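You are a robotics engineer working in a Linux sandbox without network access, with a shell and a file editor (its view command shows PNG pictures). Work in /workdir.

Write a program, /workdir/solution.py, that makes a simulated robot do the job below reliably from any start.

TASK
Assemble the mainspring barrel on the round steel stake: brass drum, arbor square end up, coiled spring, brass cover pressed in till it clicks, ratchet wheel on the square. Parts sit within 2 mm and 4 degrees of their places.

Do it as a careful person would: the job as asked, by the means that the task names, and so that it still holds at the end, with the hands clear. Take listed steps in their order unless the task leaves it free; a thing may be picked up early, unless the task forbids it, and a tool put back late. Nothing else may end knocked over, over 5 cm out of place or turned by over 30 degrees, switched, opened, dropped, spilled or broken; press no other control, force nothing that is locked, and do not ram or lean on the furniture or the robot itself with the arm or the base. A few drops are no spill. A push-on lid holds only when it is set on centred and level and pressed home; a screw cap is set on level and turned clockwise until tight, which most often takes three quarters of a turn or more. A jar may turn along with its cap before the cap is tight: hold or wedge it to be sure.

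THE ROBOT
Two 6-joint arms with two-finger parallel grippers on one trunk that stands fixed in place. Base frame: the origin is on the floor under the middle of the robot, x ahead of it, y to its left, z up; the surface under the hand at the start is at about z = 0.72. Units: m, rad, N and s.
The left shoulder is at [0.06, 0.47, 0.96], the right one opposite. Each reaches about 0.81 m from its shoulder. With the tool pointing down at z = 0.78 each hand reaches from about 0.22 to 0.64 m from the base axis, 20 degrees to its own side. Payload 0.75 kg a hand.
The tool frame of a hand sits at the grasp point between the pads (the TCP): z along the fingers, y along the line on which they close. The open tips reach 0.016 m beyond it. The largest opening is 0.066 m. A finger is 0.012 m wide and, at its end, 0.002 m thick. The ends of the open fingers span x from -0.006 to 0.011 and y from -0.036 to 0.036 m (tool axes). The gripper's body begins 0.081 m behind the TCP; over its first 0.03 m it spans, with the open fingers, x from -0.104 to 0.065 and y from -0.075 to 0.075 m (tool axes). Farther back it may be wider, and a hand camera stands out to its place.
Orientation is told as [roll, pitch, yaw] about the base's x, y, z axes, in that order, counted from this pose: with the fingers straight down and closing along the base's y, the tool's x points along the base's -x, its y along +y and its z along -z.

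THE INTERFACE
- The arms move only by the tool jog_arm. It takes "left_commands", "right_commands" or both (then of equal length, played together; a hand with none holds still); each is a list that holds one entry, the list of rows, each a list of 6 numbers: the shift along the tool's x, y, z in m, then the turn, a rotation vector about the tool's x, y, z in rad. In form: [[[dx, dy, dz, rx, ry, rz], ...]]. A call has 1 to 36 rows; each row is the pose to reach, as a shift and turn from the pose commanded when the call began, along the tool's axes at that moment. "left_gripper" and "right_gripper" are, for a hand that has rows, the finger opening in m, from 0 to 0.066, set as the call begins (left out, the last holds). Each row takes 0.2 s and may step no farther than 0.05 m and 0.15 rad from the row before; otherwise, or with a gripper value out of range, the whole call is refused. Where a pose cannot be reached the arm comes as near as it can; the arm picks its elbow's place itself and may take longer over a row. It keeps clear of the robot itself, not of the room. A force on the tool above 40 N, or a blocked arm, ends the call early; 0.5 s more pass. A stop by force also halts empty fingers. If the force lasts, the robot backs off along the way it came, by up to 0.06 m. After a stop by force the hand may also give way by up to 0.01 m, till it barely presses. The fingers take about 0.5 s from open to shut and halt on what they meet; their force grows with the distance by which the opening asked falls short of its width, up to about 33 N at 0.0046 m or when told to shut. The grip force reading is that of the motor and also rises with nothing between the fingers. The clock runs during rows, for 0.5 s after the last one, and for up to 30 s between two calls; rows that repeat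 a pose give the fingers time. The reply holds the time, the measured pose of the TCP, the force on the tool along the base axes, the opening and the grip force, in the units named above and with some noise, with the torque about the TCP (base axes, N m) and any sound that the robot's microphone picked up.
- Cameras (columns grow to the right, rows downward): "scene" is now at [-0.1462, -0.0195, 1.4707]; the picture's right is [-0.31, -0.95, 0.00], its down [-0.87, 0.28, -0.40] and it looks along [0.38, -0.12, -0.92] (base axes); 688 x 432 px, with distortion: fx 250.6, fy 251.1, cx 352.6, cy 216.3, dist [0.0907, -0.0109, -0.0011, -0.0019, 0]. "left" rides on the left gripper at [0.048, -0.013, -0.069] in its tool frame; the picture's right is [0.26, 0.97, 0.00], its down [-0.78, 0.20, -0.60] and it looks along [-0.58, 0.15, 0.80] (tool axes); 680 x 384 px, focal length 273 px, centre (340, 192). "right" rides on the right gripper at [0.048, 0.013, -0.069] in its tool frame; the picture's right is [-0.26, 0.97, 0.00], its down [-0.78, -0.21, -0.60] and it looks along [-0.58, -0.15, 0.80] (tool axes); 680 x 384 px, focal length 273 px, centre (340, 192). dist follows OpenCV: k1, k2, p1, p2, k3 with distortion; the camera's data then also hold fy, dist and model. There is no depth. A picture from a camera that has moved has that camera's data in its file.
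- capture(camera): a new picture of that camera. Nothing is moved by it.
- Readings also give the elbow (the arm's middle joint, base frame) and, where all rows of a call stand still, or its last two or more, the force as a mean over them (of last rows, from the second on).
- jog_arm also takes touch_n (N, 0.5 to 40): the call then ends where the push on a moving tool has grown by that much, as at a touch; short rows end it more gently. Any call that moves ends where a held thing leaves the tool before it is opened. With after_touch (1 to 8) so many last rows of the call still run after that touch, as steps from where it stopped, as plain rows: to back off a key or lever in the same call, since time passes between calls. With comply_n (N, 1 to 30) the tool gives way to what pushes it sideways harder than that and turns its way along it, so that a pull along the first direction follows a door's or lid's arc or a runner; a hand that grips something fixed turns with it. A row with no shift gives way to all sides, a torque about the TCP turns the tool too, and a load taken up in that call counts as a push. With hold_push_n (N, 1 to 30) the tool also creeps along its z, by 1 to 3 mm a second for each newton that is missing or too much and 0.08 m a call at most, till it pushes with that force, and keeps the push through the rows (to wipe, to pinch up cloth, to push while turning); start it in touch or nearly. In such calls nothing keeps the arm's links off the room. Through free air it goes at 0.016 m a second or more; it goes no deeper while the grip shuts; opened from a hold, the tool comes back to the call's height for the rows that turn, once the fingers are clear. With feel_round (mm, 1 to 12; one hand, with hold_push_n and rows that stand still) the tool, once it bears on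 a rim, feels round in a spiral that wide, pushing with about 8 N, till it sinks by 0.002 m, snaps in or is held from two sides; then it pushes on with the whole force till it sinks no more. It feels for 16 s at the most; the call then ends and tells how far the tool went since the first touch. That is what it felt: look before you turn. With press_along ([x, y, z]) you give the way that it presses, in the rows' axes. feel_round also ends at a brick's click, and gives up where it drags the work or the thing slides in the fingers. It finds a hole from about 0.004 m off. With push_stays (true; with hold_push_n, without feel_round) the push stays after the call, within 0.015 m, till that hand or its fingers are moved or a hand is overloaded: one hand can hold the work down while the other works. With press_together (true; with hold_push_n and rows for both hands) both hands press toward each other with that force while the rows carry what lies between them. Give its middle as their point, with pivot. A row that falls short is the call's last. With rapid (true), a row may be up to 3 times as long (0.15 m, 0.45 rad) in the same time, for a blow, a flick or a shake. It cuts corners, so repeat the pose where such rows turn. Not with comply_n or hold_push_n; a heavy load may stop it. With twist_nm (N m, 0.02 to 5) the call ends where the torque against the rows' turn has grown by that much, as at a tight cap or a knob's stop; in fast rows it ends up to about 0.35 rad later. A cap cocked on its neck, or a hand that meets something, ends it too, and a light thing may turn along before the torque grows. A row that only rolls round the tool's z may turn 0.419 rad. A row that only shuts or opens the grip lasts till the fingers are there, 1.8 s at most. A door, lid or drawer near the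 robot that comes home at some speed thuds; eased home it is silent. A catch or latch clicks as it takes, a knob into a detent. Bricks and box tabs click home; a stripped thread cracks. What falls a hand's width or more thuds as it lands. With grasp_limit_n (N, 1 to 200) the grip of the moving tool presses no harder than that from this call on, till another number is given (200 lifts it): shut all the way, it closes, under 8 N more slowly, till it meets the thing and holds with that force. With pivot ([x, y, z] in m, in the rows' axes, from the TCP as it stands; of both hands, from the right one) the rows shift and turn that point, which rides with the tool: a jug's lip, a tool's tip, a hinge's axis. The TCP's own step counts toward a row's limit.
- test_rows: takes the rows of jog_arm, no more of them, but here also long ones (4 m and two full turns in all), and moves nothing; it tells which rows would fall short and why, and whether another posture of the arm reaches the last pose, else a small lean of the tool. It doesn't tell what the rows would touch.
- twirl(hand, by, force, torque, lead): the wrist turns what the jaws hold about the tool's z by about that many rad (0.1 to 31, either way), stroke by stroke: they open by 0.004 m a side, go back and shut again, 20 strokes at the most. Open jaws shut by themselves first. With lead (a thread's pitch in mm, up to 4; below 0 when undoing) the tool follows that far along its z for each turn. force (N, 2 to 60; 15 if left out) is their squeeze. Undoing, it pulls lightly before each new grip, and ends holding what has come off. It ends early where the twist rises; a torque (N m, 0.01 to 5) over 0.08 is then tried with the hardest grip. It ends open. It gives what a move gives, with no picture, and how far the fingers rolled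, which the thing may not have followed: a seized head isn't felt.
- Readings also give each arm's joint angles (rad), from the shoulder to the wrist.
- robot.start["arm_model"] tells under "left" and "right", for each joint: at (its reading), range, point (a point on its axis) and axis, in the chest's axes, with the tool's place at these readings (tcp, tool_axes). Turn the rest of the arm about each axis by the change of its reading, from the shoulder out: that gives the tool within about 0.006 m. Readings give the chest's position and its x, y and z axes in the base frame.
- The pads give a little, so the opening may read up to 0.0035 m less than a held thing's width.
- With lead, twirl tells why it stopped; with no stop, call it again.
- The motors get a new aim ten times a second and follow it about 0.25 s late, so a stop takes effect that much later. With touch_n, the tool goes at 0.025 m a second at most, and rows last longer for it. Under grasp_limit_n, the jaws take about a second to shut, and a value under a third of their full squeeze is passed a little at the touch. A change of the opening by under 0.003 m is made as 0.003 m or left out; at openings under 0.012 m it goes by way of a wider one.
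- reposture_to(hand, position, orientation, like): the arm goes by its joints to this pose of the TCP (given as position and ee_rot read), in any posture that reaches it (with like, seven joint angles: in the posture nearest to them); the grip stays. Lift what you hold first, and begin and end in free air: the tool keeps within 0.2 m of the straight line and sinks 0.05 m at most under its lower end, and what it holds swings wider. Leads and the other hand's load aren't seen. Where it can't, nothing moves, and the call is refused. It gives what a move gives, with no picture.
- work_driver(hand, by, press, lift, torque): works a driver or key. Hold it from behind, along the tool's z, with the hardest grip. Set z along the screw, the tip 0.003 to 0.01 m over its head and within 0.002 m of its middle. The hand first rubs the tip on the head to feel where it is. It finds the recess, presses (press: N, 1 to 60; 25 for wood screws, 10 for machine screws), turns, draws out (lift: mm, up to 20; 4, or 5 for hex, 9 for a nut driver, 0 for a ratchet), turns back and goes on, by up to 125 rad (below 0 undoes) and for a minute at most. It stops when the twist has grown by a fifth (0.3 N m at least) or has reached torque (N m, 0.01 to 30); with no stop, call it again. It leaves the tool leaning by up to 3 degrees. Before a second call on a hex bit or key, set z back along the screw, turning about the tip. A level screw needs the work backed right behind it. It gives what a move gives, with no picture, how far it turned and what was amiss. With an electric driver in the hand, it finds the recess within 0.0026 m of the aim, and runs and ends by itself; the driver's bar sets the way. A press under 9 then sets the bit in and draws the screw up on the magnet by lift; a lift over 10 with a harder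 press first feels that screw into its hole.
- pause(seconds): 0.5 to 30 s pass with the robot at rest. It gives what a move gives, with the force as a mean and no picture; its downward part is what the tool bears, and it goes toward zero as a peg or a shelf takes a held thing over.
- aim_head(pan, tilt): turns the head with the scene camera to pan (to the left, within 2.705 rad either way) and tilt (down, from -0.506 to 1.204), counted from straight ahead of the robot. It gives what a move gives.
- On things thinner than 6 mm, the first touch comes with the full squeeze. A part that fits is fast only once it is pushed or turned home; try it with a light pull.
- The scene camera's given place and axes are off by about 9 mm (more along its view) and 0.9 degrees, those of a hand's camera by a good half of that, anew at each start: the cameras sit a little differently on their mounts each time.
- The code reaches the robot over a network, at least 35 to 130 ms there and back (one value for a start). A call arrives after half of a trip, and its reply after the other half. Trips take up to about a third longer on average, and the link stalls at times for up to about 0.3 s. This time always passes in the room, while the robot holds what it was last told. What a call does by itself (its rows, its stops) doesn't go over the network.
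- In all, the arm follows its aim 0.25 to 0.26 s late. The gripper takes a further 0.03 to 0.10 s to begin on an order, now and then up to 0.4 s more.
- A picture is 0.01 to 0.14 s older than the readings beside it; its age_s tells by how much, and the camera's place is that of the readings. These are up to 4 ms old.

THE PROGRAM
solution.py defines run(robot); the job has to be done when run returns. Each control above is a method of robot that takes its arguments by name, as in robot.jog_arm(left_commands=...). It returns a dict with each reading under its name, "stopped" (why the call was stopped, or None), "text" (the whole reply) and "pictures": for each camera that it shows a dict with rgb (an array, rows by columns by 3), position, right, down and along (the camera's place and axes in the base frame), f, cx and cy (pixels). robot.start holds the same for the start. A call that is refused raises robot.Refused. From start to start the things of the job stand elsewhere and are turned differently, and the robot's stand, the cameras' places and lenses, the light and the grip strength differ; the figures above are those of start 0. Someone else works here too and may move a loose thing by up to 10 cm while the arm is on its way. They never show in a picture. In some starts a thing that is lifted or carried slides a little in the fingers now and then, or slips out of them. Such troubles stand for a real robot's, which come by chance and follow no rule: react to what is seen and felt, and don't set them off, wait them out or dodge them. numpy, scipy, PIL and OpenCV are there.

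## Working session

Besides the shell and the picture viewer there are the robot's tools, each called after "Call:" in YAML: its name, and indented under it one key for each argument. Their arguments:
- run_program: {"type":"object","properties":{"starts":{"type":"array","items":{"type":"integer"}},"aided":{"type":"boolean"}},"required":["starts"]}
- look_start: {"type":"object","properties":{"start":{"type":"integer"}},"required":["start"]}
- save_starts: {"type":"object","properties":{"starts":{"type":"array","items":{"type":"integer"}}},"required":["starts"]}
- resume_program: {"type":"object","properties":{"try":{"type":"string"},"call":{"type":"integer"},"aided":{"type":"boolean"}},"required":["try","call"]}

Start 0 reads:
time_s: 0.0
left_position: [0.3716, 0.1918, 1.0313]
left_ee_rot: [0.005, 0.009, -0.003]
left_contact_force: [0.0, 1.1, 0.4]
left_wrist_torque: [0.01, -0.01, 0.0]
left_gripper_width: 0.066
left_finger_force: 0.1
left_joint angles: [0.728, 0.208, 0.0, 1.398, 0.002, 1.548, 0.724]
left_elbow: [0.15, 0.3899, 1.241]
right_position: [0.3351, -0.1153, 0.9982]
right_ee_rot: [-0.011, 0.007, 0.002]
right_contact_force: [0.1, 0.8, 0.6]
right_wrist_torque: [-0.01, 0.06, -0.02]
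right_gripper_width: 0.066
right_finger_force: 0.2
right_joint angles: [0.911, 0.326, 0.0, 1.335, 0.0, 1.492, 0.909]
right_elbow: [0.153, -0.35, 1.2251]
chest position: [-0.0, -0.0001, 0.9599]
chest axes: [[1.0, 0.0, 0.0], [0.0, 1.0, 0.0], [0.0, 0.0, 1.0]]
head pan, tilt: [-0.311, 1.161]
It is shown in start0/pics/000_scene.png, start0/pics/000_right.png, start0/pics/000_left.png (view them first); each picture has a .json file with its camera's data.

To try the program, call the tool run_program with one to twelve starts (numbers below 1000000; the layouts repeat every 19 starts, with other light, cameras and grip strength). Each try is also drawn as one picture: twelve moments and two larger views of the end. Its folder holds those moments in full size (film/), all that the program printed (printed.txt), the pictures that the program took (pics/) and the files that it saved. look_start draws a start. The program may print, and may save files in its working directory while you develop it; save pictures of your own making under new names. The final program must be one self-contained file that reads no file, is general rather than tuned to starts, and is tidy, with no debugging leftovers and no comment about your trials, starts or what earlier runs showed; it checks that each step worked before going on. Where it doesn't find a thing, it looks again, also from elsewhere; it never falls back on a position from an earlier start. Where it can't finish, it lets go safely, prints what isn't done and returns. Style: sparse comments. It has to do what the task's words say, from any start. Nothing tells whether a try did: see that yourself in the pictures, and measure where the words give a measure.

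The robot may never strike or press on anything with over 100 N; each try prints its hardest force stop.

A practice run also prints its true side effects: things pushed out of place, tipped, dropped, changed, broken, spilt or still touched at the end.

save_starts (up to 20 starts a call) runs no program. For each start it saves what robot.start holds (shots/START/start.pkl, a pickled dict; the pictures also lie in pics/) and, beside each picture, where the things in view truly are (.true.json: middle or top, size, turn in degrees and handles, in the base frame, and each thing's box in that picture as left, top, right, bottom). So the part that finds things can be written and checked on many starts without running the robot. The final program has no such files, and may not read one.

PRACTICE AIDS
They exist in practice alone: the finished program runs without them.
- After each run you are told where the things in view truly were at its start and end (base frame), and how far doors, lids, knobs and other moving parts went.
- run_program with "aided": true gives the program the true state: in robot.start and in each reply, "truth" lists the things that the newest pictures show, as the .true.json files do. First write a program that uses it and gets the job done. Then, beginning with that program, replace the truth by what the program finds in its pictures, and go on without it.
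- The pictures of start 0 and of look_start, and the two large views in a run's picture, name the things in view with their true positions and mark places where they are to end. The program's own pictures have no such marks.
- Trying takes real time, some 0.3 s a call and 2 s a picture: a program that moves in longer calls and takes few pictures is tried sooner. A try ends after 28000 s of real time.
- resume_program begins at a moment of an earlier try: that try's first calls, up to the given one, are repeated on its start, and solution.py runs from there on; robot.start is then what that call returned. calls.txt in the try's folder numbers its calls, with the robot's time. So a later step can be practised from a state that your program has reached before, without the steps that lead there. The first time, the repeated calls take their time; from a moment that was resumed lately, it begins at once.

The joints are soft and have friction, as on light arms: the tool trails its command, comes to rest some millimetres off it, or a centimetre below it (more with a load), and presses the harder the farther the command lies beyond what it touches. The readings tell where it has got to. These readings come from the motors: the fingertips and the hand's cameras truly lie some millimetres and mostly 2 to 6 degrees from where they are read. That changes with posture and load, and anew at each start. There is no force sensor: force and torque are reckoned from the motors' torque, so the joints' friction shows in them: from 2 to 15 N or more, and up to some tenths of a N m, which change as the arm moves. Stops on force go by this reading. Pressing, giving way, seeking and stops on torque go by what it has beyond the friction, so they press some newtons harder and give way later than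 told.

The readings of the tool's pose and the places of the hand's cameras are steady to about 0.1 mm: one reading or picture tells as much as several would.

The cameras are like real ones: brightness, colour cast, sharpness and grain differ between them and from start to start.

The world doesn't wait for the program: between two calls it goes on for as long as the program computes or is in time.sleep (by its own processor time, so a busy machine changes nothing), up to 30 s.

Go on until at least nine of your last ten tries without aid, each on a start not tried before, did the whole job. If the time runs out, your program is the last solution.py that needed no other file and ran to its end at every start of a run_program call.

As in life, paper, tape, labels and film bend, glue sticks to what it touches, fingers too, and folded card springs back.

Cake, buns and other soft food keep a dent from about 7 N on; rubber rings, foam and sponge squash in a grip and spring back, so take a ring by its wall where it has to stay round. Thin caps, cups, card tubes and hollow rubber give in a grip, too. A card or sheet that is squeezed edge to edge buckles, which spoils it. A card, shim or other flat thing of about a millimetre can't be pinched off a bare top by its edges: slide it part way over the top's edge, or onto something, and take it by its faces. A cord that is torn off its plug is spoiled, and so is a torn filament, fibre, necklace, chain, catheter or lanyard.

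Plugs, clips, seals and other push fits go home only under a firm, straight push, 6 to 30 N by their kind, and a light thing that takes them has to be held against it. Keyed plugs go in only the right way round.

```bash
cd /workdir; ls -laR . | head -50; cat start0/pics/*.json; nproc; free -g; python3 -c "import cv2, scipy, numpy; print(cv2.__version__, scipy.__version__, numpy.__version__)"; pip list 2>/dev/null
```

```text
.:
total 16
drwxr-xr-x  4 agent agent 4096 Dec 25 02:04 .
drwxr-xr-x 22 root  root  4096 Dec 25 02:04 ..
drwxr-xr-x  2 agent agent 4096 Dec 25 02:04 pics
drwxr-xr-x  3 agent agent 4096 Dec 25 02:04 start0

./pics:
total 8
drwxr-xr-x 2 agent agent 4096 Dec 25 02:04 .
drwxr-xr-x 4 agent agent 4096 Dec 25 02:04 ..

./start0:
total 12
drwxr-xr-x 3 agent agent 4096 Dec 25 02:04 .
drwxr-xr-x 4 agent agent 4096 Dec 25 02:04 ..
drwxr-xr-x 2 agent agent 4096 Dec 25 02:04 pics

./start0/pics:
total 1208
drwxr-xr-x 2 agent agent   4096 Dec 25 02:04 .
drwxr-xr-x 3 agent agent   4096 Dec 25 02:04 ..
-rw-r--r-- 1 agent agent    195 Jan  1  1970 000_left.json
-rw-r--r-- 1 agent agent 375549 Jan  1  1970 000_left.png
-rw-r--r-- 1 agent agent    198 Jan  1  1970 000_right.json
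-rw-r--r-- 1 agent agent 377713 Jan  1  1970 000_right.png
-rw-r--r-- 1 agent agent    278 Jan  1  1970 000_scene.json
-rw-r--r-- 1 agent agent 458624 Jan  1  1970 000_scene.png
{"position": [0.3239, 0.1784, 1.1009], "right": [-0.2526, 0.9675, 0.0092], "down": [0.7826, 0.1988, 0.59], "along": [0.569, 0.1563, -0.8073], "f": 272.6, "cx": 340.0, "cy": 192.0, "age_s": 0.046}{"position": [0.2864, -0.103, 1.0679], "right": [0.2545, 0.967, -0.0108], "down": [0.7802, -0.1987, 0.5931], "along": [0.5714, -0.1593, -0.805], "f": 272.6, "cx": 340.0, "cy": 192.0, "age_s": 0.023}{"position": [-0.1462, -0.0195, 1.4707], "right": [-0.3061, -0.952, 0.0], "down": [-0.8731, 0.2807, -0.3987], "along": [0.3795, -0.122, -0.9171], "f": 250.6, "cx": 352.6, "cy": 216.3, "fy": 251.1, "dist": [0.0907, -0.0109, -0.0011, -0.0019, 0], "model": "radial", "age_s": 0.02}2
               total        used        free      shared  buff/cache   available
Mem:               3           0           3           0           0           3
Swap:              0           0           0
4.12.0 1.16.1 2.3.5
```

View /workdir/start0/pics/000_scene.png

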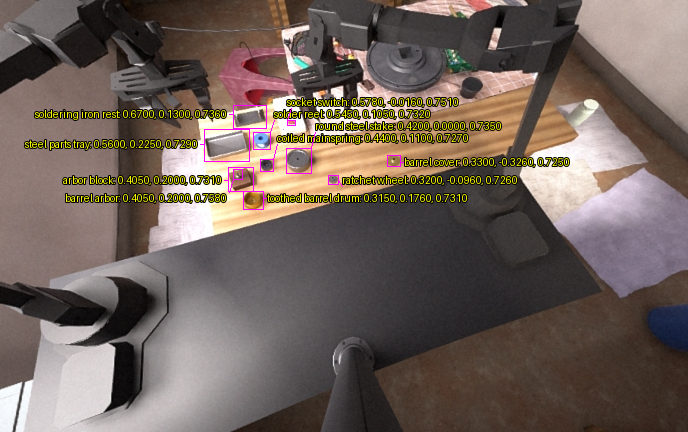

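View /workdir/start0/pics/000_right.png

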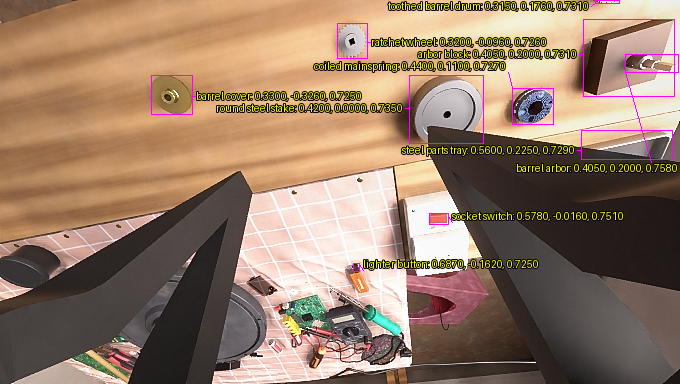

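View /workdir/start0/pics/000_left.png

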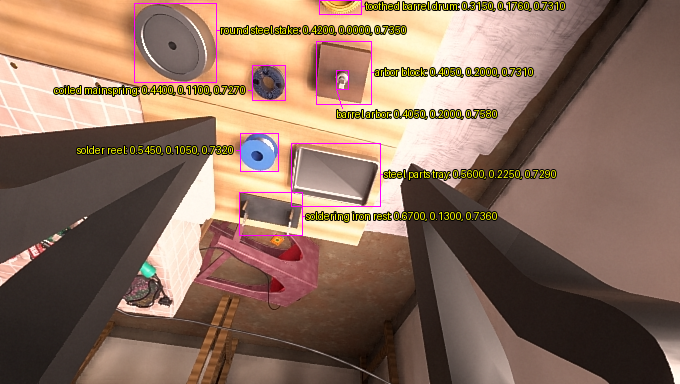

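Call:
save_starts:
  starts: [0,1,2,3,4,5,6,7,8,9,10,11,12,13,14,15,16,17,18]

```text
shots/0: start.pkl, pics/000_scene.true.json, pics/000_right.true.json, pics/000_left.true.json
shots/1: start.pkl, pics/000_scene.true.json, pics/000_right.true.json, pics/000_left.true.json
shots/2: start.pkl, pics/000_scene.true.json, pics/000_right.true.json, pics/000_left.true.json
shots/3: start.pkl, pics/000_scene.true.json, pics/000_right.true.json, pics/000_left.true.json
shots/4: start.pkl, pics/000_scene.true.json, pics/000_right.true.json, pics/000_left.true.json
shots/5: start.pkl, pics/000_scene.true.json, pics/000_right.true.json, pics/000_left.true.json
shots/6: start.pkl, pics/000_scene.true.json, pics/000_right.true.json, pics/000_left.true.json
shots/7: start.pkl, pics/000_scene.true.json, pics/000_right.true.json, pics/000_left.true.json
shots/8: start.pkl, pics/000_scene.true.json, pics/000_right.true.json, pics/000_left.true.json
shots/9: start.pkl, pics/000_scene.true.json, pics/000_right.true.json, pics/000_left.true.json
shots/10: start.pkl, pics/000_scene.true.json, pics/000_right.true.json, pics/000_left.true.json
shots/11: start.pkl, pics/000_scene.true.json, pics/000_right.true.json, pics/000_left.true.json
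shots/12: start.pkl, pics/000_scene.true.json, pics/000_right.true.json, pics/000_left.true.json
shots/13: start.pkl, pics/000_scene.true.json, pics/000_right.true.json, pics/000_left.true.json
shots/14: start.pkl, pics/000_scene.true.json, pics/000_right.true.json, pics/000_left.true.json
shots/15: start.pkl, pics/000_scene.true.json, pics/000_right.true.json, pics/000_left.true.json
shots/16: start.pkl, pics/000_scene.true.json, pics/000_right.true.json, pics/000_left.true.json
shots/17: start.pkl, pics/000_scene.true.json, pics/000_right.true.json, pics/000_left.true.json
shots/18: start.pkl, pics/000_scene.true.json, pics/000_right.true.json, pics/000_left.true.json
```

```bash
cd /workdir; ls -R shots/0; cat shots/0/pics/000_scene.true.json; echo; python3 -c "
import pickle
s=pickle.load(open('shots/0/start.pkl','rb'))
for k,v in s.items():
    if k=='pictures':
        for c,p in v.items(): print(c,{a:(b if a!='rgb' else b.shape) for a,b in p.items()})
    else: print(k,repr(v))
"
```

```text
shots/0:
pics
start.pkl

shots/0/pics:
000_left.json
000_left.png
000_left.true.json
000_right.json
000_right.png
000_right.true.json
000_scene.json
000_scene.png
000_scene.true.json
{"time_s": 0.0, "things": [{"name": "toothed barrel drum", "centre": [0.315, 0.176, 0.731], "size": [0.06, 0.06, 0.023], "yaw": 76.0, "tilt": 0, "foot_top_z": [0.72, 0.743], "box": [243, 191, 263, 209]}, {"name": "barrel arbor", "centre": [0.405, 0.2, 0.758], "size": [0.014, 0.014, 0.057], "yaw": -85.0, "tilt": 0, "foot_top_z": [0.73, 0.787], "box": [233, 169, 242, 179]}, {"name": "coiled mainspring", "centre": [0.44, 0.11, 0.727], "size": [0.042, 0.042, 0.015], "yaw": 66.0, "tilt": 0, "foot_top_z": [0.72, 0.735], "box": [260, 159, 273, 171]}, {"name": "ratchet wheel", "centre": [0.32, -0.096, 0.726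], "size": [0.033, 0.033, 0.011], "yaw": 10.0, "tilt": 0, "foot_top_z": [0.72, 0.731], "box": [328, 175, 338, 184]}, {"name": "barrel cover", "centre": [0.33, -0.326, 0.725], "size": [0.047, 0.047, 0.011], "yaw": 128.0, "tilt": 0, "foot_top_z": [0.72, 0.731], "box": [387, 155, 400, 166]}, {"name": "arbor block", "centre": [0.405, 0.2, 0.731], "size": [0.06, 0.06, 0.022], "yaw": -85.0, "tilt": 0, "foot_top_z": [0.72, 0.742], "box": [228, 167, 253, 191]}, {"name": "round steel stake", "centre": [0.42, 0.0, 0.735], "size": [0.08, 0.08, 0.03], "yaw": -90.0, "tilt": 0, "foot_top_z": [0.72, 0.75], "box": [286, 148, 311, 173]}, {"name": "solder reel", "centre": [0.545, 0.105, 0.732], "size": [0.052, 0.052, 0.024], "yaw": 90.0, "tilt": 0, "foot_top_z": [0.72, 0.744], "box": [253, 132, 270, 149]}, {"name": "socket switch", "centre": [0.578, -0.016, 0.751], "moves": "turns", "axis": [-1.0, 0.0, 0.0], "pivot": [0.578, -0.015, 0.749], "now": -12.0, "shut_open": [-12.0, 12.0], "box": [287, 120, 295, 125]}, {"name": "steel parts tray", "centre": [0.56, 0.225, 0.729], "size": [0.13, 0.09, 0.018], "yaw": 92.0, "tilt": 0, "foot_top_z": [0.72, 0.738], "box": [204, 129, 249, 161]}, {"name": "soldering iron rest", "centre": [0.67, 0.13, 0.736], "size": [0.11, 0.06, 0.032], "yaw": 90.0, "tilt": 0, "foot_top_z": [0.72, 0.752], "box": [233, 105, 266, 128]}, {"name": "lighter button", "centre": [0.687, -0.162, 0.725], "moves": "slides", "axis": [0.99, 0.11, 0.0], "now": -0.0, "shut_open": [0.0, 0.004]}]}
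stopped None
text 'time_s: 0.0\nleft_position: [0.3716, 0.1918, 1.0313]\nleft_ee_rot: [0.005, 0.009, -0.003]\nleft_contact_force: [0.0, 1.1, 0.4]\nleft_wrist_torque: [0.01, -0.01, 0.0]\nleft_gripper_width: 0.066\nleft_finger_force: 0.1\nleft_joint angles: [0.728, 0.208, 0.0, 1.398, 0.002, 1.548, 0.724]\nleft_elbow: [0.15, 0.3899, 1.241]\nright_position: [0.3351, -0.1153, 0.9982]\nright_ee_rot: [-0.011, 0.007, 0.002]\nright_contact_force: [0.1, 0.8, 0.6]\nright_wrist_torque: [-0.01, 0.06, -0.02]\nright_gripper_width: 0.066\nright_finger_force: 0.2\nright_joint angles: [0.911, 0.326, 0.0, 1.335, 0.0, 1.492, 0.909]\nright_elbow: [0.153, -0.35, 1.2251]\nchest position: [-0.0, -0.0001, 0.9599]\nchest axes: [[1.0, 0.0, 0.0], [0.0, 1.0, 0.0], [0.0, 0.0, 1.0]]\nhead pan, tilt: [-0.311, 1.161]'
time_s 0.0
left_position [0.3716, 0.1918, 1.0313]
left_ee_rot [0.005, 0.009, -0.003]
left_contact_force [0.0, 1.1, 0.4]
left_wrist_torque [0.01, -0.01, 0.0]
left_gripper_width 0.066
left_finger_force 0.1
left_joint angles [0.728, 0.208, 0.0, 1.398, 0.002, 1.548, 0.724]
left_elbow [0.15, 0.3899, 1.241]
right_position [0.3351, -0.1153, 0.9982]
right_ee_rot [-0.011, 0.007, 0.002]
right_contact_force [0.1, 0.8, 0.6]
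right_wrist_torque [-0.01, 0.06, -0.02]
right_gripper_width 0.066
right_finger_force 0.2
right_joint angles [0.911, 0.326, 0.0, 1.335, 0.0, 1.492, 0.909]
right_elbow [0.153, -0.35, 1.2251]
chest position [-0.0, -0.0001, 0.9599]
chest axes [[1.0, 0.0, 0.0], [0.0, 1.0, 0.0], [0.0, 0.0, 1.0]]
head pan, tilt [-0.311, 1.161]
scene {'position': array([-0.1462, -0.0195,  1.4707]), 'right': array([-0.3061, -0.952 ,  0.    ]), 'down': array([-0.8731,  0.2807, -0.3987]), 'along': array([ 0.3795, -0.122 , -0.9171]), 'f': 250.6, 'cx': 352.6, 'cy': 216.3, 'fy': 251.1, 'dist': array([ 0.0907, -0.0109, -0.0011, -0.0019,  0.    ]), 'model': 'radial', 'age_s': 0.02, 'rgb': (432, 688, 3)}
right {'position': array([ 0.2864, -0.103 ,  1.0679]), 'right': array([ 0.2545,  0.967 , -0.0108]), 'down': array([ 0.7802, -0.1987,  0.5931]), 'along': array([ 0.5714, -0.1593, -0.805 ]), 'f': 272.6, 'cx': 340.0, 'cy': 192.0, 'age_s': 0.023, 'rgb': (384, 680, 3)}
left {'position': array([0.3239, 0.1784, 1.1009]), 'right': array([-0.2526,  0.9675,  0.0092]), 'down': array([0.7826, 0.1988, 0.59  ]), 'along': array([ 0.569 ,  0.1563, -0.8073]), 'f': 272.6, 'cx': 340.0, 'cy': 192.0, 'age_s': 0.046, 'rgb': (384, 680, 3)}
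arm_model {'left': {'at': [0.72815, 0.20735, 0.00017, 1.39783, 0.00209, 1.54793, 0.72361], 'range': [[-3.05433, 3.05433], [-1.81514, 1.22173], [0.0, 0.0], [0.03491, 3.10669], [-3.05433, 3.05433], [-1.8326, 2.19911], [-3.05433, 3.05433]], 'point': [[0.06, 0.47, -0.0481], [0.06, 0.47, 0.0], [0.06, 0.47, 0.0], [0.1496, 0.3901, 0.2813], [0.2988, 0.2571, 0.2744], [0.3734, 0.1906, 0.271], [0.3724, 0.1912, 0.1662]], 'axis': [[0.0, 0.0, -1.0], [0.6654, 0.7465, 0.0], [0.0, 0.0, 0.0], [0.6654, 0.7465, 0.0], [-0.746, 0.665, 0.0345], [0.6654, 0.7465, -0.0021], [0.0101, -0.0061, 0.9999]], 'slides': [False, False, False, False, False, False, False], 'tcp': [0.3715, 0.1918, 0.0712], 'tool_axes': [[-1.0, 0.0036, 0.0093], [0.0037, 1.0, 0.0061], [-0.0093, 0.0061, -0.9999]]}, 'right': {'at': [0.91159, 0.32585, 0.0, 1.33553, -0.00052, 1.49243, 0.90967], 'range': [[-3.05433, 3.05433], [-1.81514, 1.22173], [0.0, 0.0], [0.03491, 3.10669], [-3.05433, 3.05433], [-1.8326, 2.19911], [-3.05433, 3.05433]], 'point': [[0.06, -0.47, -0.048], [0.06, -0.47, 0.0], [0.06, -0.47, 0.0], [0.1534, -0.3495, 0.2652], [0.2754, -0.1921, 0.2471], [0.3364, -0.1133, 0.238], [0.3356, -0.1144, 0.1333]], 'axis': [[0.0, 0.0, 1.0], [-0.7905, 0.6125, 0.0], [0.0, 0.0, 0.0], [-0.7905, 0.6125, 0.0], [0.61, 0.7872, -0.0904], [-0.7905, 0.6125, -0.0005], [-0.0071, -0.0099, -0.9999]], 'slides': [False, False, False, False, False, False, False], 'tcp': [0.335, -0.1153, 0.0383], 'tool_axes': [[-1.0, -0.0011, 0.0063], [-0.0011, 1.0, -0.0099], [-0.0063, -0.0099, -0.9999]]}}
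```

```bash
cd /workdir; python3 -c "
import pickle,json
import numpy as np
for i in range(19):
    s=pickle.load(open(f'shots/{i}/start.pkl','rb'))
    th={}
    for c in ['scene','left','right']:
        for t in json.load(open(f'shots/{i}/pics/000_{c}.true.json'))['things']:
            th.setdefault(t['name'],t)
    print('==',i,s['left_position'],s['right_position'],s['head pan, tilt'],s['chest position'], s['pictures']['scene']['position'], s['pictures']['scene']['rgb'].shape,s['pictures']['left']['rgb'].shape, s['pictures']['left']['f'],s['pictures']['right']['f'], s['pictures']['left'].get('dist'))
    for n,t in th.items():
        print('   ',n,t['centre'],t.get('size'),t.get('yaw'),t.get('foot_top_z'))
" > layouts.txt; grep == layouts.txt; grep -E "==|drum|arbor|spring|ratchet|cover|stake" layouts.txt | cut -c1-100
```

```text
== 0 [0.3716, 0.1918, 1.0313] [0.3351, -0.1153, 0.9982] [-0.311, 1.161] [-0.0, -0.0001, 0.9599] [-0.1462 -0.0195  1.4707] (432, 688, 3) (384, 680, 3) 272.6 272.6 None
== 1 [0.4191, 0.2198, 0.9696] [0.3223, -0.1457, 1.0192] [0.232, 0.836] [-0.0, 0.0001, 0.96] [-0.1177  0.021   1.4906] (432, 688, 3) (384, 680, 3) 272.6 272.6 None
== 2 [0.4622, 0.3619, 0.9915] [0.4548, -0.7143, 0.9335] [0.023, 0.89] [-0.0, 0.0001, 0.96] [-0.1229  0.0018  1.4909] (432, 688, 3) (384, 680, 3) 272.6 272.6 None
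== 3 [0.3729, 0.1892, 1.0047] [0.3867, -0.1584, 0.9604] [0.138, 1.126] [0.0, -0.0, 0.96] [-0.1409  0.0092  1.473 ] (432, 688, 3) (384, 680, 3) 272.6 272.6 None
== 4 [0.3324, 0.1218, 1.0535] [0.3307, -0.1263, 1.0163] [-0.272, 1.115] [-0.0, -0.0001, 0.96] [-0.1419 -0.0182  1.4736] (432, 688, 3) (384, 680, 3) 272.6 272.6 None
== 5 [0.3443, 0.2376, 1.0558] [0.286, -0.0467, 1.0229] [0.436, 0.963] [0.0001, -0.0002, 0.9599] [-0.1352  0.0334  1.4848] (432, 688, 3) (384, 680, 3) 272.6 272.6 None
== 6 [0.2707, 0.1041, 1.0669] [0.366, -0.2025, 1.0181] [-0.236, 0.972] [-0.0002, 0.0002, 0.96] [-0.1306 -0.0185  1.4842] (432, 688, 3) (384, 680, 3) 272.6 272.6 None
== 7 [0.4205, 0.4188, 1.0008] [0.2891, -0.0266, 1.0476] [0.056, 1.089] [0.0001, 0.0, 0.96] [-0.1373  0.0039  1.4756] (432, 688, 3) (384, 680, 3) 272.6 272.6 None
== 8 [0.3817, 0.1704, 0.9647] [0.3951, -0.1371, 0.9648] [-0.18, 1.143] [0.0, -0.0, 0.9601] [-0.1427 -0.0117  1.4718] (432, 688, 3) (384, 680, 3) 272.6 272.6 None
== 9 [0.4152, 0.3777, 1.0545] [0.3512, -0.0408, 0.9946] [0.461, 0.965] [-0.0001, -0.0, 0.96] [-0.1362  0.0352  1.4847] (432, 688, 3) (384, 680, 3) 272.6 272.6 None
== 10 [0.2779, 0.0813, 1.0608] [0.3191, -0.154, 1.0283] [0.012, 0.646] [-0.0001, 0.0001, 0.9601] [-1.0990e-01  1.2000e-03  1.5131e+00] (432, 688, 3) (384, 680, 3) 272.6 272.6 None
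== 11 [0.3873, 0.1565, 0.9724] [0.3342, -0.1165, 0.9792] [0.075, 0.956] [0.0, 0.0, 0.9601] [-0.1276  0.0061  1.4854] (432, 688, 3) (384, 680, 3) 272.6 272.6 None
== 12 [0.3876, 0.1572, 0.977] [0.3385, -0.1033, 0.9924] [0.15, 1.169] [-0.0, 0.0001, 0.9599] [-0.1445  0.0094  1.4702] (432, 688, 3) (384, 680, 3) 272.6 272.6 None
== 13 [0.3752, 0.1848, 1.0199] [0.2774, -0.0828, 1.0624] [-0.094, 1.047] [0.0, -0.0001, 0.96] [-0.1344 -0.0069  1.4785] (432, 688, 3) (384, 680, 3) 272.6 272.6 None
== 14 [0.4045, 0.2834, 1.0513] [0.336, -0.1126, 1.0142] [0.086, 1.04] [-0.0, -0.0, 0.9599] [-0.1337  0.0062  1.4791] (432, 688, 3) (384, 680, 3) 272.6 272.6 None
== 15 [0.4244, 0.3588, 1.0079] [0.3532, -0.0202, 0.9912] [-0.04, 0.929] [0.0001, -0.0, 0.96] [-0.1255 -0.0033  1.4877] (432, 688, 3) (384, 680, 3) 272.6 272.6 None
== 16 [0.4653, 0.347, 0.992] [0.3506, -0.0439, 0.9645] [0.332, 0.857] [-0.0001, -0.0, 0.9601] [-0.1255  0.028   1.4937] (432, 688, 3) (384, 680, 3) 272.6 272.6 None
== 17 [0.3525, 0.2248, 1.0345] [0.3483, -0.0609, 0.9928] [-0.099, 1.112] [0.0001, -0.0001, 0.96] [-0.1395 -0.0068  1.4739] (432, 688, 3) (384, 680, 3) 272.6 272.6 None
== 18 [0.372, 0.1918, 0.9869] [0.3968, -0.1299, 0.9739] [0.337, 0.89] [-0.0, 0.0001, 0.9601] [-0.1276  0.0278  1.4908] (432, 688, 3) (384, 680, 3) 272.6 272.6 None
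== 0 [0.3716, 0.1918, 1.0313] [0.3351, -0.1153, 0.9982] [-0.311, 1.161] [-0.0, -0.0001, 0.9599] [-0.
    toothed barrel drum [0.315, 0.176, 0.731] [0.06, 0.06, 0.023] 76.0 [0.72, 0.743]
    barrel arbor [0.405, 0.2, 0.758] [0.014, 0.014, 0.057] -85.0 [0.73, 0.787]
    coiled mainspring [0.44, 0.11, 0.727] [0.042, 0.042, 0.015] 66.0 [0.72, 0.735]
    ratchet wheel [0.32, -0.096, 0.726] [0.033, 0.033, 0.011] 10.0 [0.72, 0.731]
    barrel cover [0.33, -0.326, 0.725] [0.047, 0.047, 0.011] 128.0 [0.72, 0.731]
    arbor block [0.405, 0.2, 0.731] [0.06, 0.06, 0.022] -85.0 [0.72, 0.742]
    round steel stake [0.42, 0.0, 0.735] [0.08, 0.08, 0.03] -90.0 [0.72, 0.75]
== 1 [0.4191, 0.2198, 0.9696] [0.3223, -0.1457, 1.0192] [0.232, 0.836] [-0.0, 0.0001, 0.96] [-0.1177
    toothed barrel drum [0.397, 0.131, 0.731] [0.06, 0.06, 0.023] 168.0 [0.72, 0.743]
    barrel arbor [0.456, 0.241, 0.758] [0.014, 0.014, 0.057] -87.0 [0.73, 0.787]
    coiled mainspring [0.334, -0.146, 0.727] [0.042, 0.042, 0.015] -38.0 [0.72, 0.735]
    ratchet wheel [0.33, -0.043, 0.726] [0.033, 0.033, 0.011] -90.0 [0.72, 0.731]
    barrel cover [0.494, -0.094, 0.725] [0.047, 0.047, 0.011] 62.0 [0.72, 0.731]
    arbor block [0.456, 0.241, 0.731] [0.06, 0.06, 0.022] -87.0 [0.72, 0.742]
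    round steel stake [0.42, 0.0, 0.735] [0.08, 0.08, 0.03] -90.0 [0.72, 0.75]
== 2 [0.4622, 0.3619, 0.9915] [0.4548, -0.7143, 0.9335] [0.023, 0.89] [-0.0, 0.0001, 0.96] [-0.1229 
    toothed barrel drum [0.417, 0.325, 0.731] [0.06, 0.06, 0.023] 115.0 [0.72, 0.743]
    barrel arbor [0.598, 0.337, 0.758] [0.014, 0.014, 0.057] -66.0 [0.73, 0.787]
    coiled mainspring [0.432, -0.082, 0.727] [0.042, 0.042, 0.015] 81.0 [0.72, 0.735]
    ratchet wheel [0.451, 0.053, 0.726] [0.033, 0.033, 0.011] 59.0 [0.72, 0.731]
    barrel cover [0.526, -0.146, 0.725] [0.047, 0.047, 0.011] 64.0 [0.72, 0.731]
    arbor block [0.598, 0.337, 0.731] [0.06, 0.06, 0.022] -66.0 [0.72, 0.742]
    round steel stake [0.57, 0.1, 0.735] [0.08, 0.08, 0.03] -90.0 [0.72, 0.75]
== 3 [0.3729, 0.1892, 1.0047] [0.3867, -0.1584, 0.9604] [0.138, 1.126] [0.0, -0.0, 0.96] [-0.1409  0
    toothed barrel drum [0.292, 0.165, 0.731] [0.06, 0.06, 0.023] 74.0 [0.72, 0.743]
    barrel arbor [0.341, 0.284, 0.758] [0.014, 0.014, 0.057] -65.0 [0.73, 0.787]
    coiled mainspring [0.337, -0.02, 0.727] [0.042, 0.042, 0.015] 67.0 [0.72, 0.735]
    ratchet wheel [0.455, -0.07, 0.726] [0.033, 0.033, 0.011] 89.0 [0.72, 0.731]
    barrel cover [0.461, -0.194, 0.725] [0.047, 0.047, 0.011] 161.0 [0.72, 0.731]
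    round steel stake [0.42, 0.1, 0.735] [0.08, 0.08, 0.03] -90.0 [0.72, 0.75]
    arbor block [0.341, 0.284, 0.731] [0.06, 0.06, 0.022] -65.0 [0.72, 0.742]
    movement cover [0.706, -0.257, 0.722] [0.059, 0.038, 0.004] 19.0 [0.72, 0.724]
== 4 [0.3324, 0.1218, 1.0535] [0.3307, -0.1263, 1.0163] [-0.272, 1.115] [-0.0, -0.0001, 0.96] [-0.14
    toothed barrel drum [0.484, 0.101, 0.731] [0.06, 0.06, 0.023] -149.0 [0.72, 0.743]
    barrel arbor [0.389, 0.21, 0.758] [0.014, 0.014, 0.057] -125.0 [0.73, 0.787]
    coiled mainspring [0.522, -0.296, 0.727] [0.042, 0.042, 0.015] 107.0 [0.72, 0.735]
    ratchet wheel [0.435, -0.112, 0.726] [0.033, 0.033, 0.011] -153.0 [0.72, 0.731]
    barrel cover [0.375, 0.092, 0.725] [0.047, 0.047, 0.011] 21.0 [0.72, 0.731]
    round steel stake [0.47, 0.0, 0.735] [0.08, 0.08, 0.03] -90.0 [0.72, 0.75]
    arbor block [0.389, 0.21, 0.731] [0.06, 0.06, 0.022] -125.0 [0.72, 0.742]
== 5 [0.3443, 0.2376, 1.0558] [0.286, -0.0467, 1.0229] [0.436, 0.963] [0.0001, -0.0002, 0.9599] [-0.
    toothed barrel drum [0.572, 0.211, 0.731] [0.06, 0.06, 0.023] -91.0 [0.72, 0.743]
    barrel arbor [0.474, 0.266, 0.758] [0.014, 0.014, 0.057] -71.0 [0.73, 0.787]
    coiled mainspring [0.371, 0.166, 0.727] [0.042, 0.042, 0.015] 38.0 [0.72, 0.735]
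    ratchet wheel [0.505, -0.018, 0.726] [0.033, 0.033, 0.011] -178.0 [0.72, 0.731]
    barrel cover [0.412, -0.05, 0.725] [0.047, 0.047, 0.011] -31.0 [0.72, 0.731]
    arbor block [0.474, 0.266, 0.731] [0.06, 0.06, 0.022] -71.0 [0.72, 0.742]
    round steel stake [0.52, 0.1, 0.735] [0.08, 0.08, 0.03] -90.0 [0.72, 0.75]
== 6 [0.2707, 0.1041, 1.0669] [0.366, -0.2025, 1.0181] [-0.236, 0.972] [-0.0002, 0.0002, 0.96] [-0.1
    toothed barrel drum [0.532, -0.175, 0.731] [0.06, 0.06, 0.023] -22.0 [0.72, 0.743]
    barrel arbor [0.52, 0.19, 0.758] [0.014, 0.014, 0.057] -85.0 [0.73, 0.787]
    coiled mainspring [0.437, 0.216, 0.727] [0.042, 0.042, 0.015] -9.0 [0.72, 0.735]
    ratchet wheel [0.413, -0.259, 0.726] [0.033, 0.033, 0.011] -69.0 [0.72, 0.731]
    barrel cover [0.429, -0.117, 0.725] [0.047, 0.047, 0.011] -88.0 [0.72, 0.731]
    round steel stake [0.52, 0.0, 0.735] [0.08, 0.08, 0.03] -90.0 [0.72, 0.75]
    arbor block [0.52, 0.19, 0.731] [0.06, 0.06, 0.022] -85.0 [0.72, 0.742]
== 7 [0.4205, 0.4188, 1.0008] [0.2891, -0.0266, 1.0476] [0.056, 1.089] [0.0001, 0.0, 0.96] [-0.1373 
    toothed barrel drum [0.319, 0.261, 0.731] [0.06, 0.06, 0.023] -142.0 [0.72, 0.743]
    barrel arbor [0.256, 0.385, 0.758] [0.014, 0.014, 0.057] -90.0 [0.73, 0.787]
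    coiled mainspring [0.29, -0.115, 0.727] [0.042, 0.042, 0.015] -94.0 [0.72, 0.735]
    ratchet wheel [0.265, -0.03, 0.726] [0.033, 0.033, 0.011] -122.0 [0.72, 0.731]
    barrel cover [0.279, 0.064, 0.725] [0.047, 0.047, 0.011] 12.0 [0.72, 0.731]
    arbor block [0.256, 0.385, 0.731] [0.06, 0.06, 0.022] -90.0 [0.72, 0.742]
    round steel stake [0.37, 0.15, 0.735] [0.08, 0.08, 0.03] -90.0 [0.72, 0.75]
== 8 [0.3817, 0.1704, 0.9647] [0.3951, -0.1371, 0.9648] [-0.18, 1.143] [0.0, -0.0, 0.9601] [-0.1427 
    toothed barrel drum [0.405, -0.102, 0.731] [0.06, 0.06, 0.023] -18.0 [0.72, 0.743]
    barrel arbor [0.332, 0.2, 0.758] [0.014, 0.014, 0.057] -58.0 [0.73, 0.787]
    coiled mainspring [0.426, 0.142, 0.727] [0.042, 0.042, 0.015] 158.0 [0.72, 0.735]
    ratchet wheel [0.403, -0.264, 0.726] [0.033, 0.033, 0.011] -107.0 [0.72, 0.731]
    barrel cover [0.301, 0.016, 0.725] [0.047, 0.047, 0.011] 7.0 [0.72, 0.731]
    arbor block [0.332, 0.2, 0.731] [0.06, 0.06, 0.022] -58.0 [0.72, 0.742]
    round steel stake [0.42, 0.0, 0.735] [0.08, 0.08, 0.03] -90.0 [0.72, 0.75]
    movement cover [0.706, -0.357, 0.722] [0.059, 0.038, 0.004] 19.0 [0.72, 0.724]
== 9 [0.4152, 0.3777, 1.0545] [0.3512, -0.0408, 0.9946] [0.461, 0.965] [-0.0001, -0.0, 0.96] [-0.136
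    toothed barrel drum [0.388, 0.16, 0.731] [0.06, 0.06, 0.023] 172.0 [0.72, 0.743]
    barrel arbor [0.408, 0.286, 0.758] [0.014, 0.014, 0.057] -106.0 [0.73, 0.787]
    coiled mainspring [0.307, 0.25, 0.727] [0.042, 0.042, 0.015] -140.0 [0.72, 0.735]
    ratchet wheel [0.463, 0.139, 0.726] [0.033, 0.033, 0.011] -51.0 [0.72, 0.731]
    barrel cover [0.399, -0.122, 0.725] [0.047, 0.047, 0.011] -32.0 [0.72, 0.731]
    round steel stake [0.42, 0.05, 0.735] [0.08, 0.08, 0.03] -90.0 [0.72, 0.75]
    arbor block [0.408, 0.286, 0.731] [0.06, 0.06, 0.022] -106.0 [0.72, 0.742]
== 10 [0.2779, 0.0813, 1.0608] [0.3191, -0.154, 1.0283] [0.012, 0.646] [-0.0001, 0.0001, 0.9601] [-1
    toothed barrel drum [0.499, 0.107, 0.731] [0.06, 0.06, 0.023] 75.0 [0.72, 0.743]
    barrel arbor [0.412, 0.192, 0.758] [0.014, 0.014, 0.057] -80.0 [0.73, 0.787]
    coiled mainspring [0.48, -0.199, 0.727] [0.042, 0.042, 0.015] 126.0 [0.72, 0.735]
    ratchet wheel [0.452, -0.096, 0.726] [0.033, 0.033, 0.011] -6.0 [0.72, 0.731]
    barrel cover [0.573, -0.094, 0.725] [0.047, 0.047, 0.011] 116.0 [0.72, 0.731]
    arbor block [0.412, 0.192, 0.731] [0.06, 0.06, 0.022] -80.0 [0.72, 0.742]
    round steel stake [0.52, 0.0, 0.735] [0.08, 0.08, 0.03] -90.0 [0.72, 0.75]
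== 11 [0.3873, 0.1565, 0.9724] [0.3342, -0.1165, 0.9792] [0.075, 0.956] [0.0, 0.0, 0.9601] [-0.1276 
    toothed barrel drum [0.412, -0.155, 0.731] [0.06, 0.06, 0.023] -86.0 [0.72, 0.743]
    barrel arbor [0.439, 0.205, 0.758] [0.014, 0.014, 0.057] -63.0 [0.73, 0.787]
    coiled mainspring [0.533, -0.224, 0.727] [0.042, 0.042, 0.015] -110.0 [0.72, 0.735]
    ratchet wheel [0.427, 0.081, 0.726] [0.033, 0.033, 0.011] -169.0 [0.72, 0.731]
    barrel cover [0.333, 0.057, 0.725] [0.047, 0.047, 0.011] 35.0 [0.72, 0.731]
    arbor block [0.439, 0.205, 0.731] [0.06, 0.06, 0.022] -63.0 [0.72, 0.742]
    round steel stake [0.47, 0.0, 0.735] [0.08, 0.08, 0.03] -90.0 [0.72, 0.75]
== 12 [0.3876, 0.1572, 0.977] [0.3385, -0.1033, 0.9924] [0.15, 1.169] [-0.0, 0.0001, 0.9599] [-0.144
    toothed barrel drum [0.354, 0.185, 0.731] [0.06, 0.06, 0.023] 99.0 [0.72, 0.743]
    barrel arbor [0.459, 0.233, 0.758] [0.014, 0.014, 0.057] -112.0 [0.73, 0.787]
    coiled mainspring [0.34, -0.21, 0.727] [0.042, 0.042, 0.015] -140.0 [0.72, 0.735]
    ratchet wheel [0.377, -0.052, 0.726] [0.033, 0.033, 0.011] -147.0 [0.72, 0.731]
    barrel cover [0.523, -0.121, 0.725] [0.047, 0.047, 0.011] -101.0 [0.72, 0.731]
    arbor block [0.459, 0.233, 0.731] [0.06, 0.06, 0.022] -112.0 [0.72, 0.742]
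    round steel stake [0.47, 0.05, 0.735] [0.08, 0.08, 0.03] -90.0 [0.72, 0.75]
== 13 [0.3752, 0.1848, 1.0199] [0.2774, -0.0828, 1.0624] [-0.094, 1.047] [0.0, -0.0001, 0.96] [-0.13
    toothed barrel drum [0.315, 0.05, 0.731] [0.06, 0.06, 0.023] -21.0 [0.72, 0.743]
    barrel arbor [0.351, 0.237, 0.758] [0.014, 0.014, 0.057] -69.0 [0.73, 0.787]
    coiled mainspring [0.427, 0.146, 0.727] [0.042, 0.042, 0.015] 159.0 [0.72, 0.735]
    ratchet wheel [0.362, -0.138, 0.726] [0.033, 0.033, 0.011] -29.0 [0.72, 0.731]
    barrel cover [0.467, -0.107, 0.725] [0.047, 0.047, 0.011] -50.0 [0.72, 0.731]
    arbor block [0.351, 0.237, 0.731] [0.06, 0.06, 0.022] -69.0 [0.72, 0.742]
    round steel stake [0.42, 0.05, 0.735] [0.08, 0.08, 0.03] -90.0 [0.72, 0.75]
== 14 [0.4045, 0.2834, 1.0513] [0.336, -0.1126, 1.0142] [0.086, 1.04] [-0.0, -0.0, 0.9599] [-0.1337 
    toothed barrel drum [0.422, 0.16, 0.731] [0.06, 0.06, 0.023] -137.0 [0.72, 0.743]
    barrel arbor [0.46, 0.276, 0.758] [0.014, 0.014, 0.057] -86.0 [0.73, 0.787]
    coiled mainspring [0.525, 0.171, 0.727] [0.042, 0.042, 0.015] 34.0 [0.72, 0.735]
    ratchet wheel [0.48, -0.036, 0.726] [0.033, 0.033, 0.011] 87.0 [0.72, 0.731]
    barrel cover [0.421, -0.181, 0.725] [0.047, 0.047, 0.011] -55.0 [0.72, 0.731]
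    arbor block [0.46, 0.276, 0.731] [0.06, 0.06, 0.022] -86.0 [0.72, 0.742]
    round steel stake [0.52, 0.05, 0.735] [0.08, 0.08, 0.03] -90.0 [0.72, 0.75]
== 15 [0.4244, 0.3588, 1.0079] [0.3532, -0.0202, 0.9912] [-0.04, 0.929] [0.0001, -0.0, 0.96] [-0.125
    toothed barrel drum [0.366, 0.196, 0.731] [0.06, 0.06, 0.023] -54.0 [0.72, 0.743]
    barrel arbor [0.415, 0.303, 0.758] [0.014, 0.014, 0.057] -100.0 [0.73, 0.787]
    coiled mainspring [0.403, -0.098, 0.727] [0.042, 0.042, 0.015] 24.0 [0.72, 0.735]
    ratchet wheel [0.39, 0.111, 0.726] [0.033, 0.033, 0.011] -80.0 [0.72, 0.731]
    barrel cover [0.497, 0.188, 0.725] [0.047, 0.047, 0.011] 116.0 [0.72, 0.731]
    arbor block [0.415, 0.303, 0.731] [0.06, 0.06, 0.022] -100.0 [0.72, 0.742]
    round steel stake [0.47, 0.05, 0.735] [0.08, 0.08, 0.03] -90.0 [0.72, 0.75]
== 16 [0.4653, 0.347, 0.992] [0.3506, -0.0439, 0.9645] [0.332, 0.857] [-0.0001, -0.0, 0.9601] [-0.12
    toothed barrel drum [0.447, 0.207, 0.731] [0.06, 0.06, 0.023] -78.0 [0.72, 0.743]
    barrel arbor [0.345, 0.265, 0.758] [0.014, 0.014, 0.057] -108.0 [0.73, 0.787]
    coiled mainspring [0.283, 0.043, 0.727] [0.042, 0.042, 0.015] 12.0 [0.72, 0.735]
    ratchet wheel [0.384, -0.061, 0.726] [0.033, 0.033, 0.011] -52.0 [0.72, 0.731]
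    barrel cover [0.329, 0.142, 0.725] [0.047, 0.047, 0.011] 80.0 [0.72, 0.731]
    round steel stake [0.42, 0.1, 0.735] [0.08, 0.08, 0.03] -90.0 [0.72, 0.75]
    arbor block [0.345, 0.265, 0.731] [0.06, 0.06, 0.022] -108.0 [0.72, 0.742]
== 17 [0.3525, 0.2248, 1.0345] [0.3483, -0.0609, 0.9928] [-0.099, 1.112] [0.0001, -0.0001, 0.96] [-0
    toothed barrel drum [0.423, 0.205, 0.731] [0.06, 0.06, 0.023] 18.0 [0.72, 0.743]
    barrel arbor [0.408, 0.296, 0.758] [0.014, 0.014, 0.057] -89.0 [0.73, 0.787]
    coiled mainspring [0.412, -0.024, 0.727] [0.042, 0.042, 0.015] 17.0 [0.72, 0.735]
    ratchet wheel [0.543, -0.096, 0.726] [0.033, 0.033, 0.011] 55.0 [0.72, 0.731]
    barrel cover [0.303, 0.149, 0.725] [0.047, 0.047, 0.011] 29.0 [0.72, 0.731]
    arbor block [0.408, 0.296, 0.731] [0.06, 0.06, 0.022] -89.0 [0.72, 0.742]
    round steel stake [0.47, 0.1, 0.735] [0.08, 0.08, 0.03] -90.0 [0.72, 0.75]
== 18 [0.372, 0.1918, 0.9869] [0.3968, -0.1299, 0.9739] [0.337, 0.89] [-0.0, 0.0001, 0.9601] [-0.127
    toothed barrel drum [0.407, 0.121, 0.731] [0.06, 0.06, 0.023] 157.0 [0.72, 0.743]
    barrel arbor [0.401, 0.258, 0.758] [0.014, 0.014, 0.057] -110.0 [0.73, 0.787]
    coiled mainspring [0.531, -0.096, 0.727] [0.042, 0.042, 0.015] 10.0 [0.72, 0.735]
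    ratchet wheel [0.536, 0.194, 0.726] [0.033, 0.033, 0.011] 108.0 [0.72, 0.731]
    barrel cover [0.428, -0.092, 0.725] [0.047, 0.047, 0.011] -124.0 [0.72, 0.731]
    arbor block [0.401, 0.258, 0.731] [0.06, 0.06, 0.022] -110.0 [0.72, 0.742]
    round steel stake [0.52, 0.1, 0.735] [0.08, 0.08, 0.03] -90.0 [0.72, 0.75]
```

```bash
cd /workdir; mkdir -p tmp; python3 -c "
import cv2, numpy as np
for k in range(0,19,6):
    ims=[cv2.imread(f'shots/{i}/pics/000_scene.png') for i in range(k,min(k+6,19))]
    while len(ims)<6: ims.append(np.zeros_like(ims[0]))
    ims=[cv2.resize(m,(688,432)) for m in ims]
    cv2.imwrite(f'tmp/m{k}.png',np.vstack([np.hstack(ims[j:j+2]) for j in (0,2,4)]))
"
```

```text
(no output)
```

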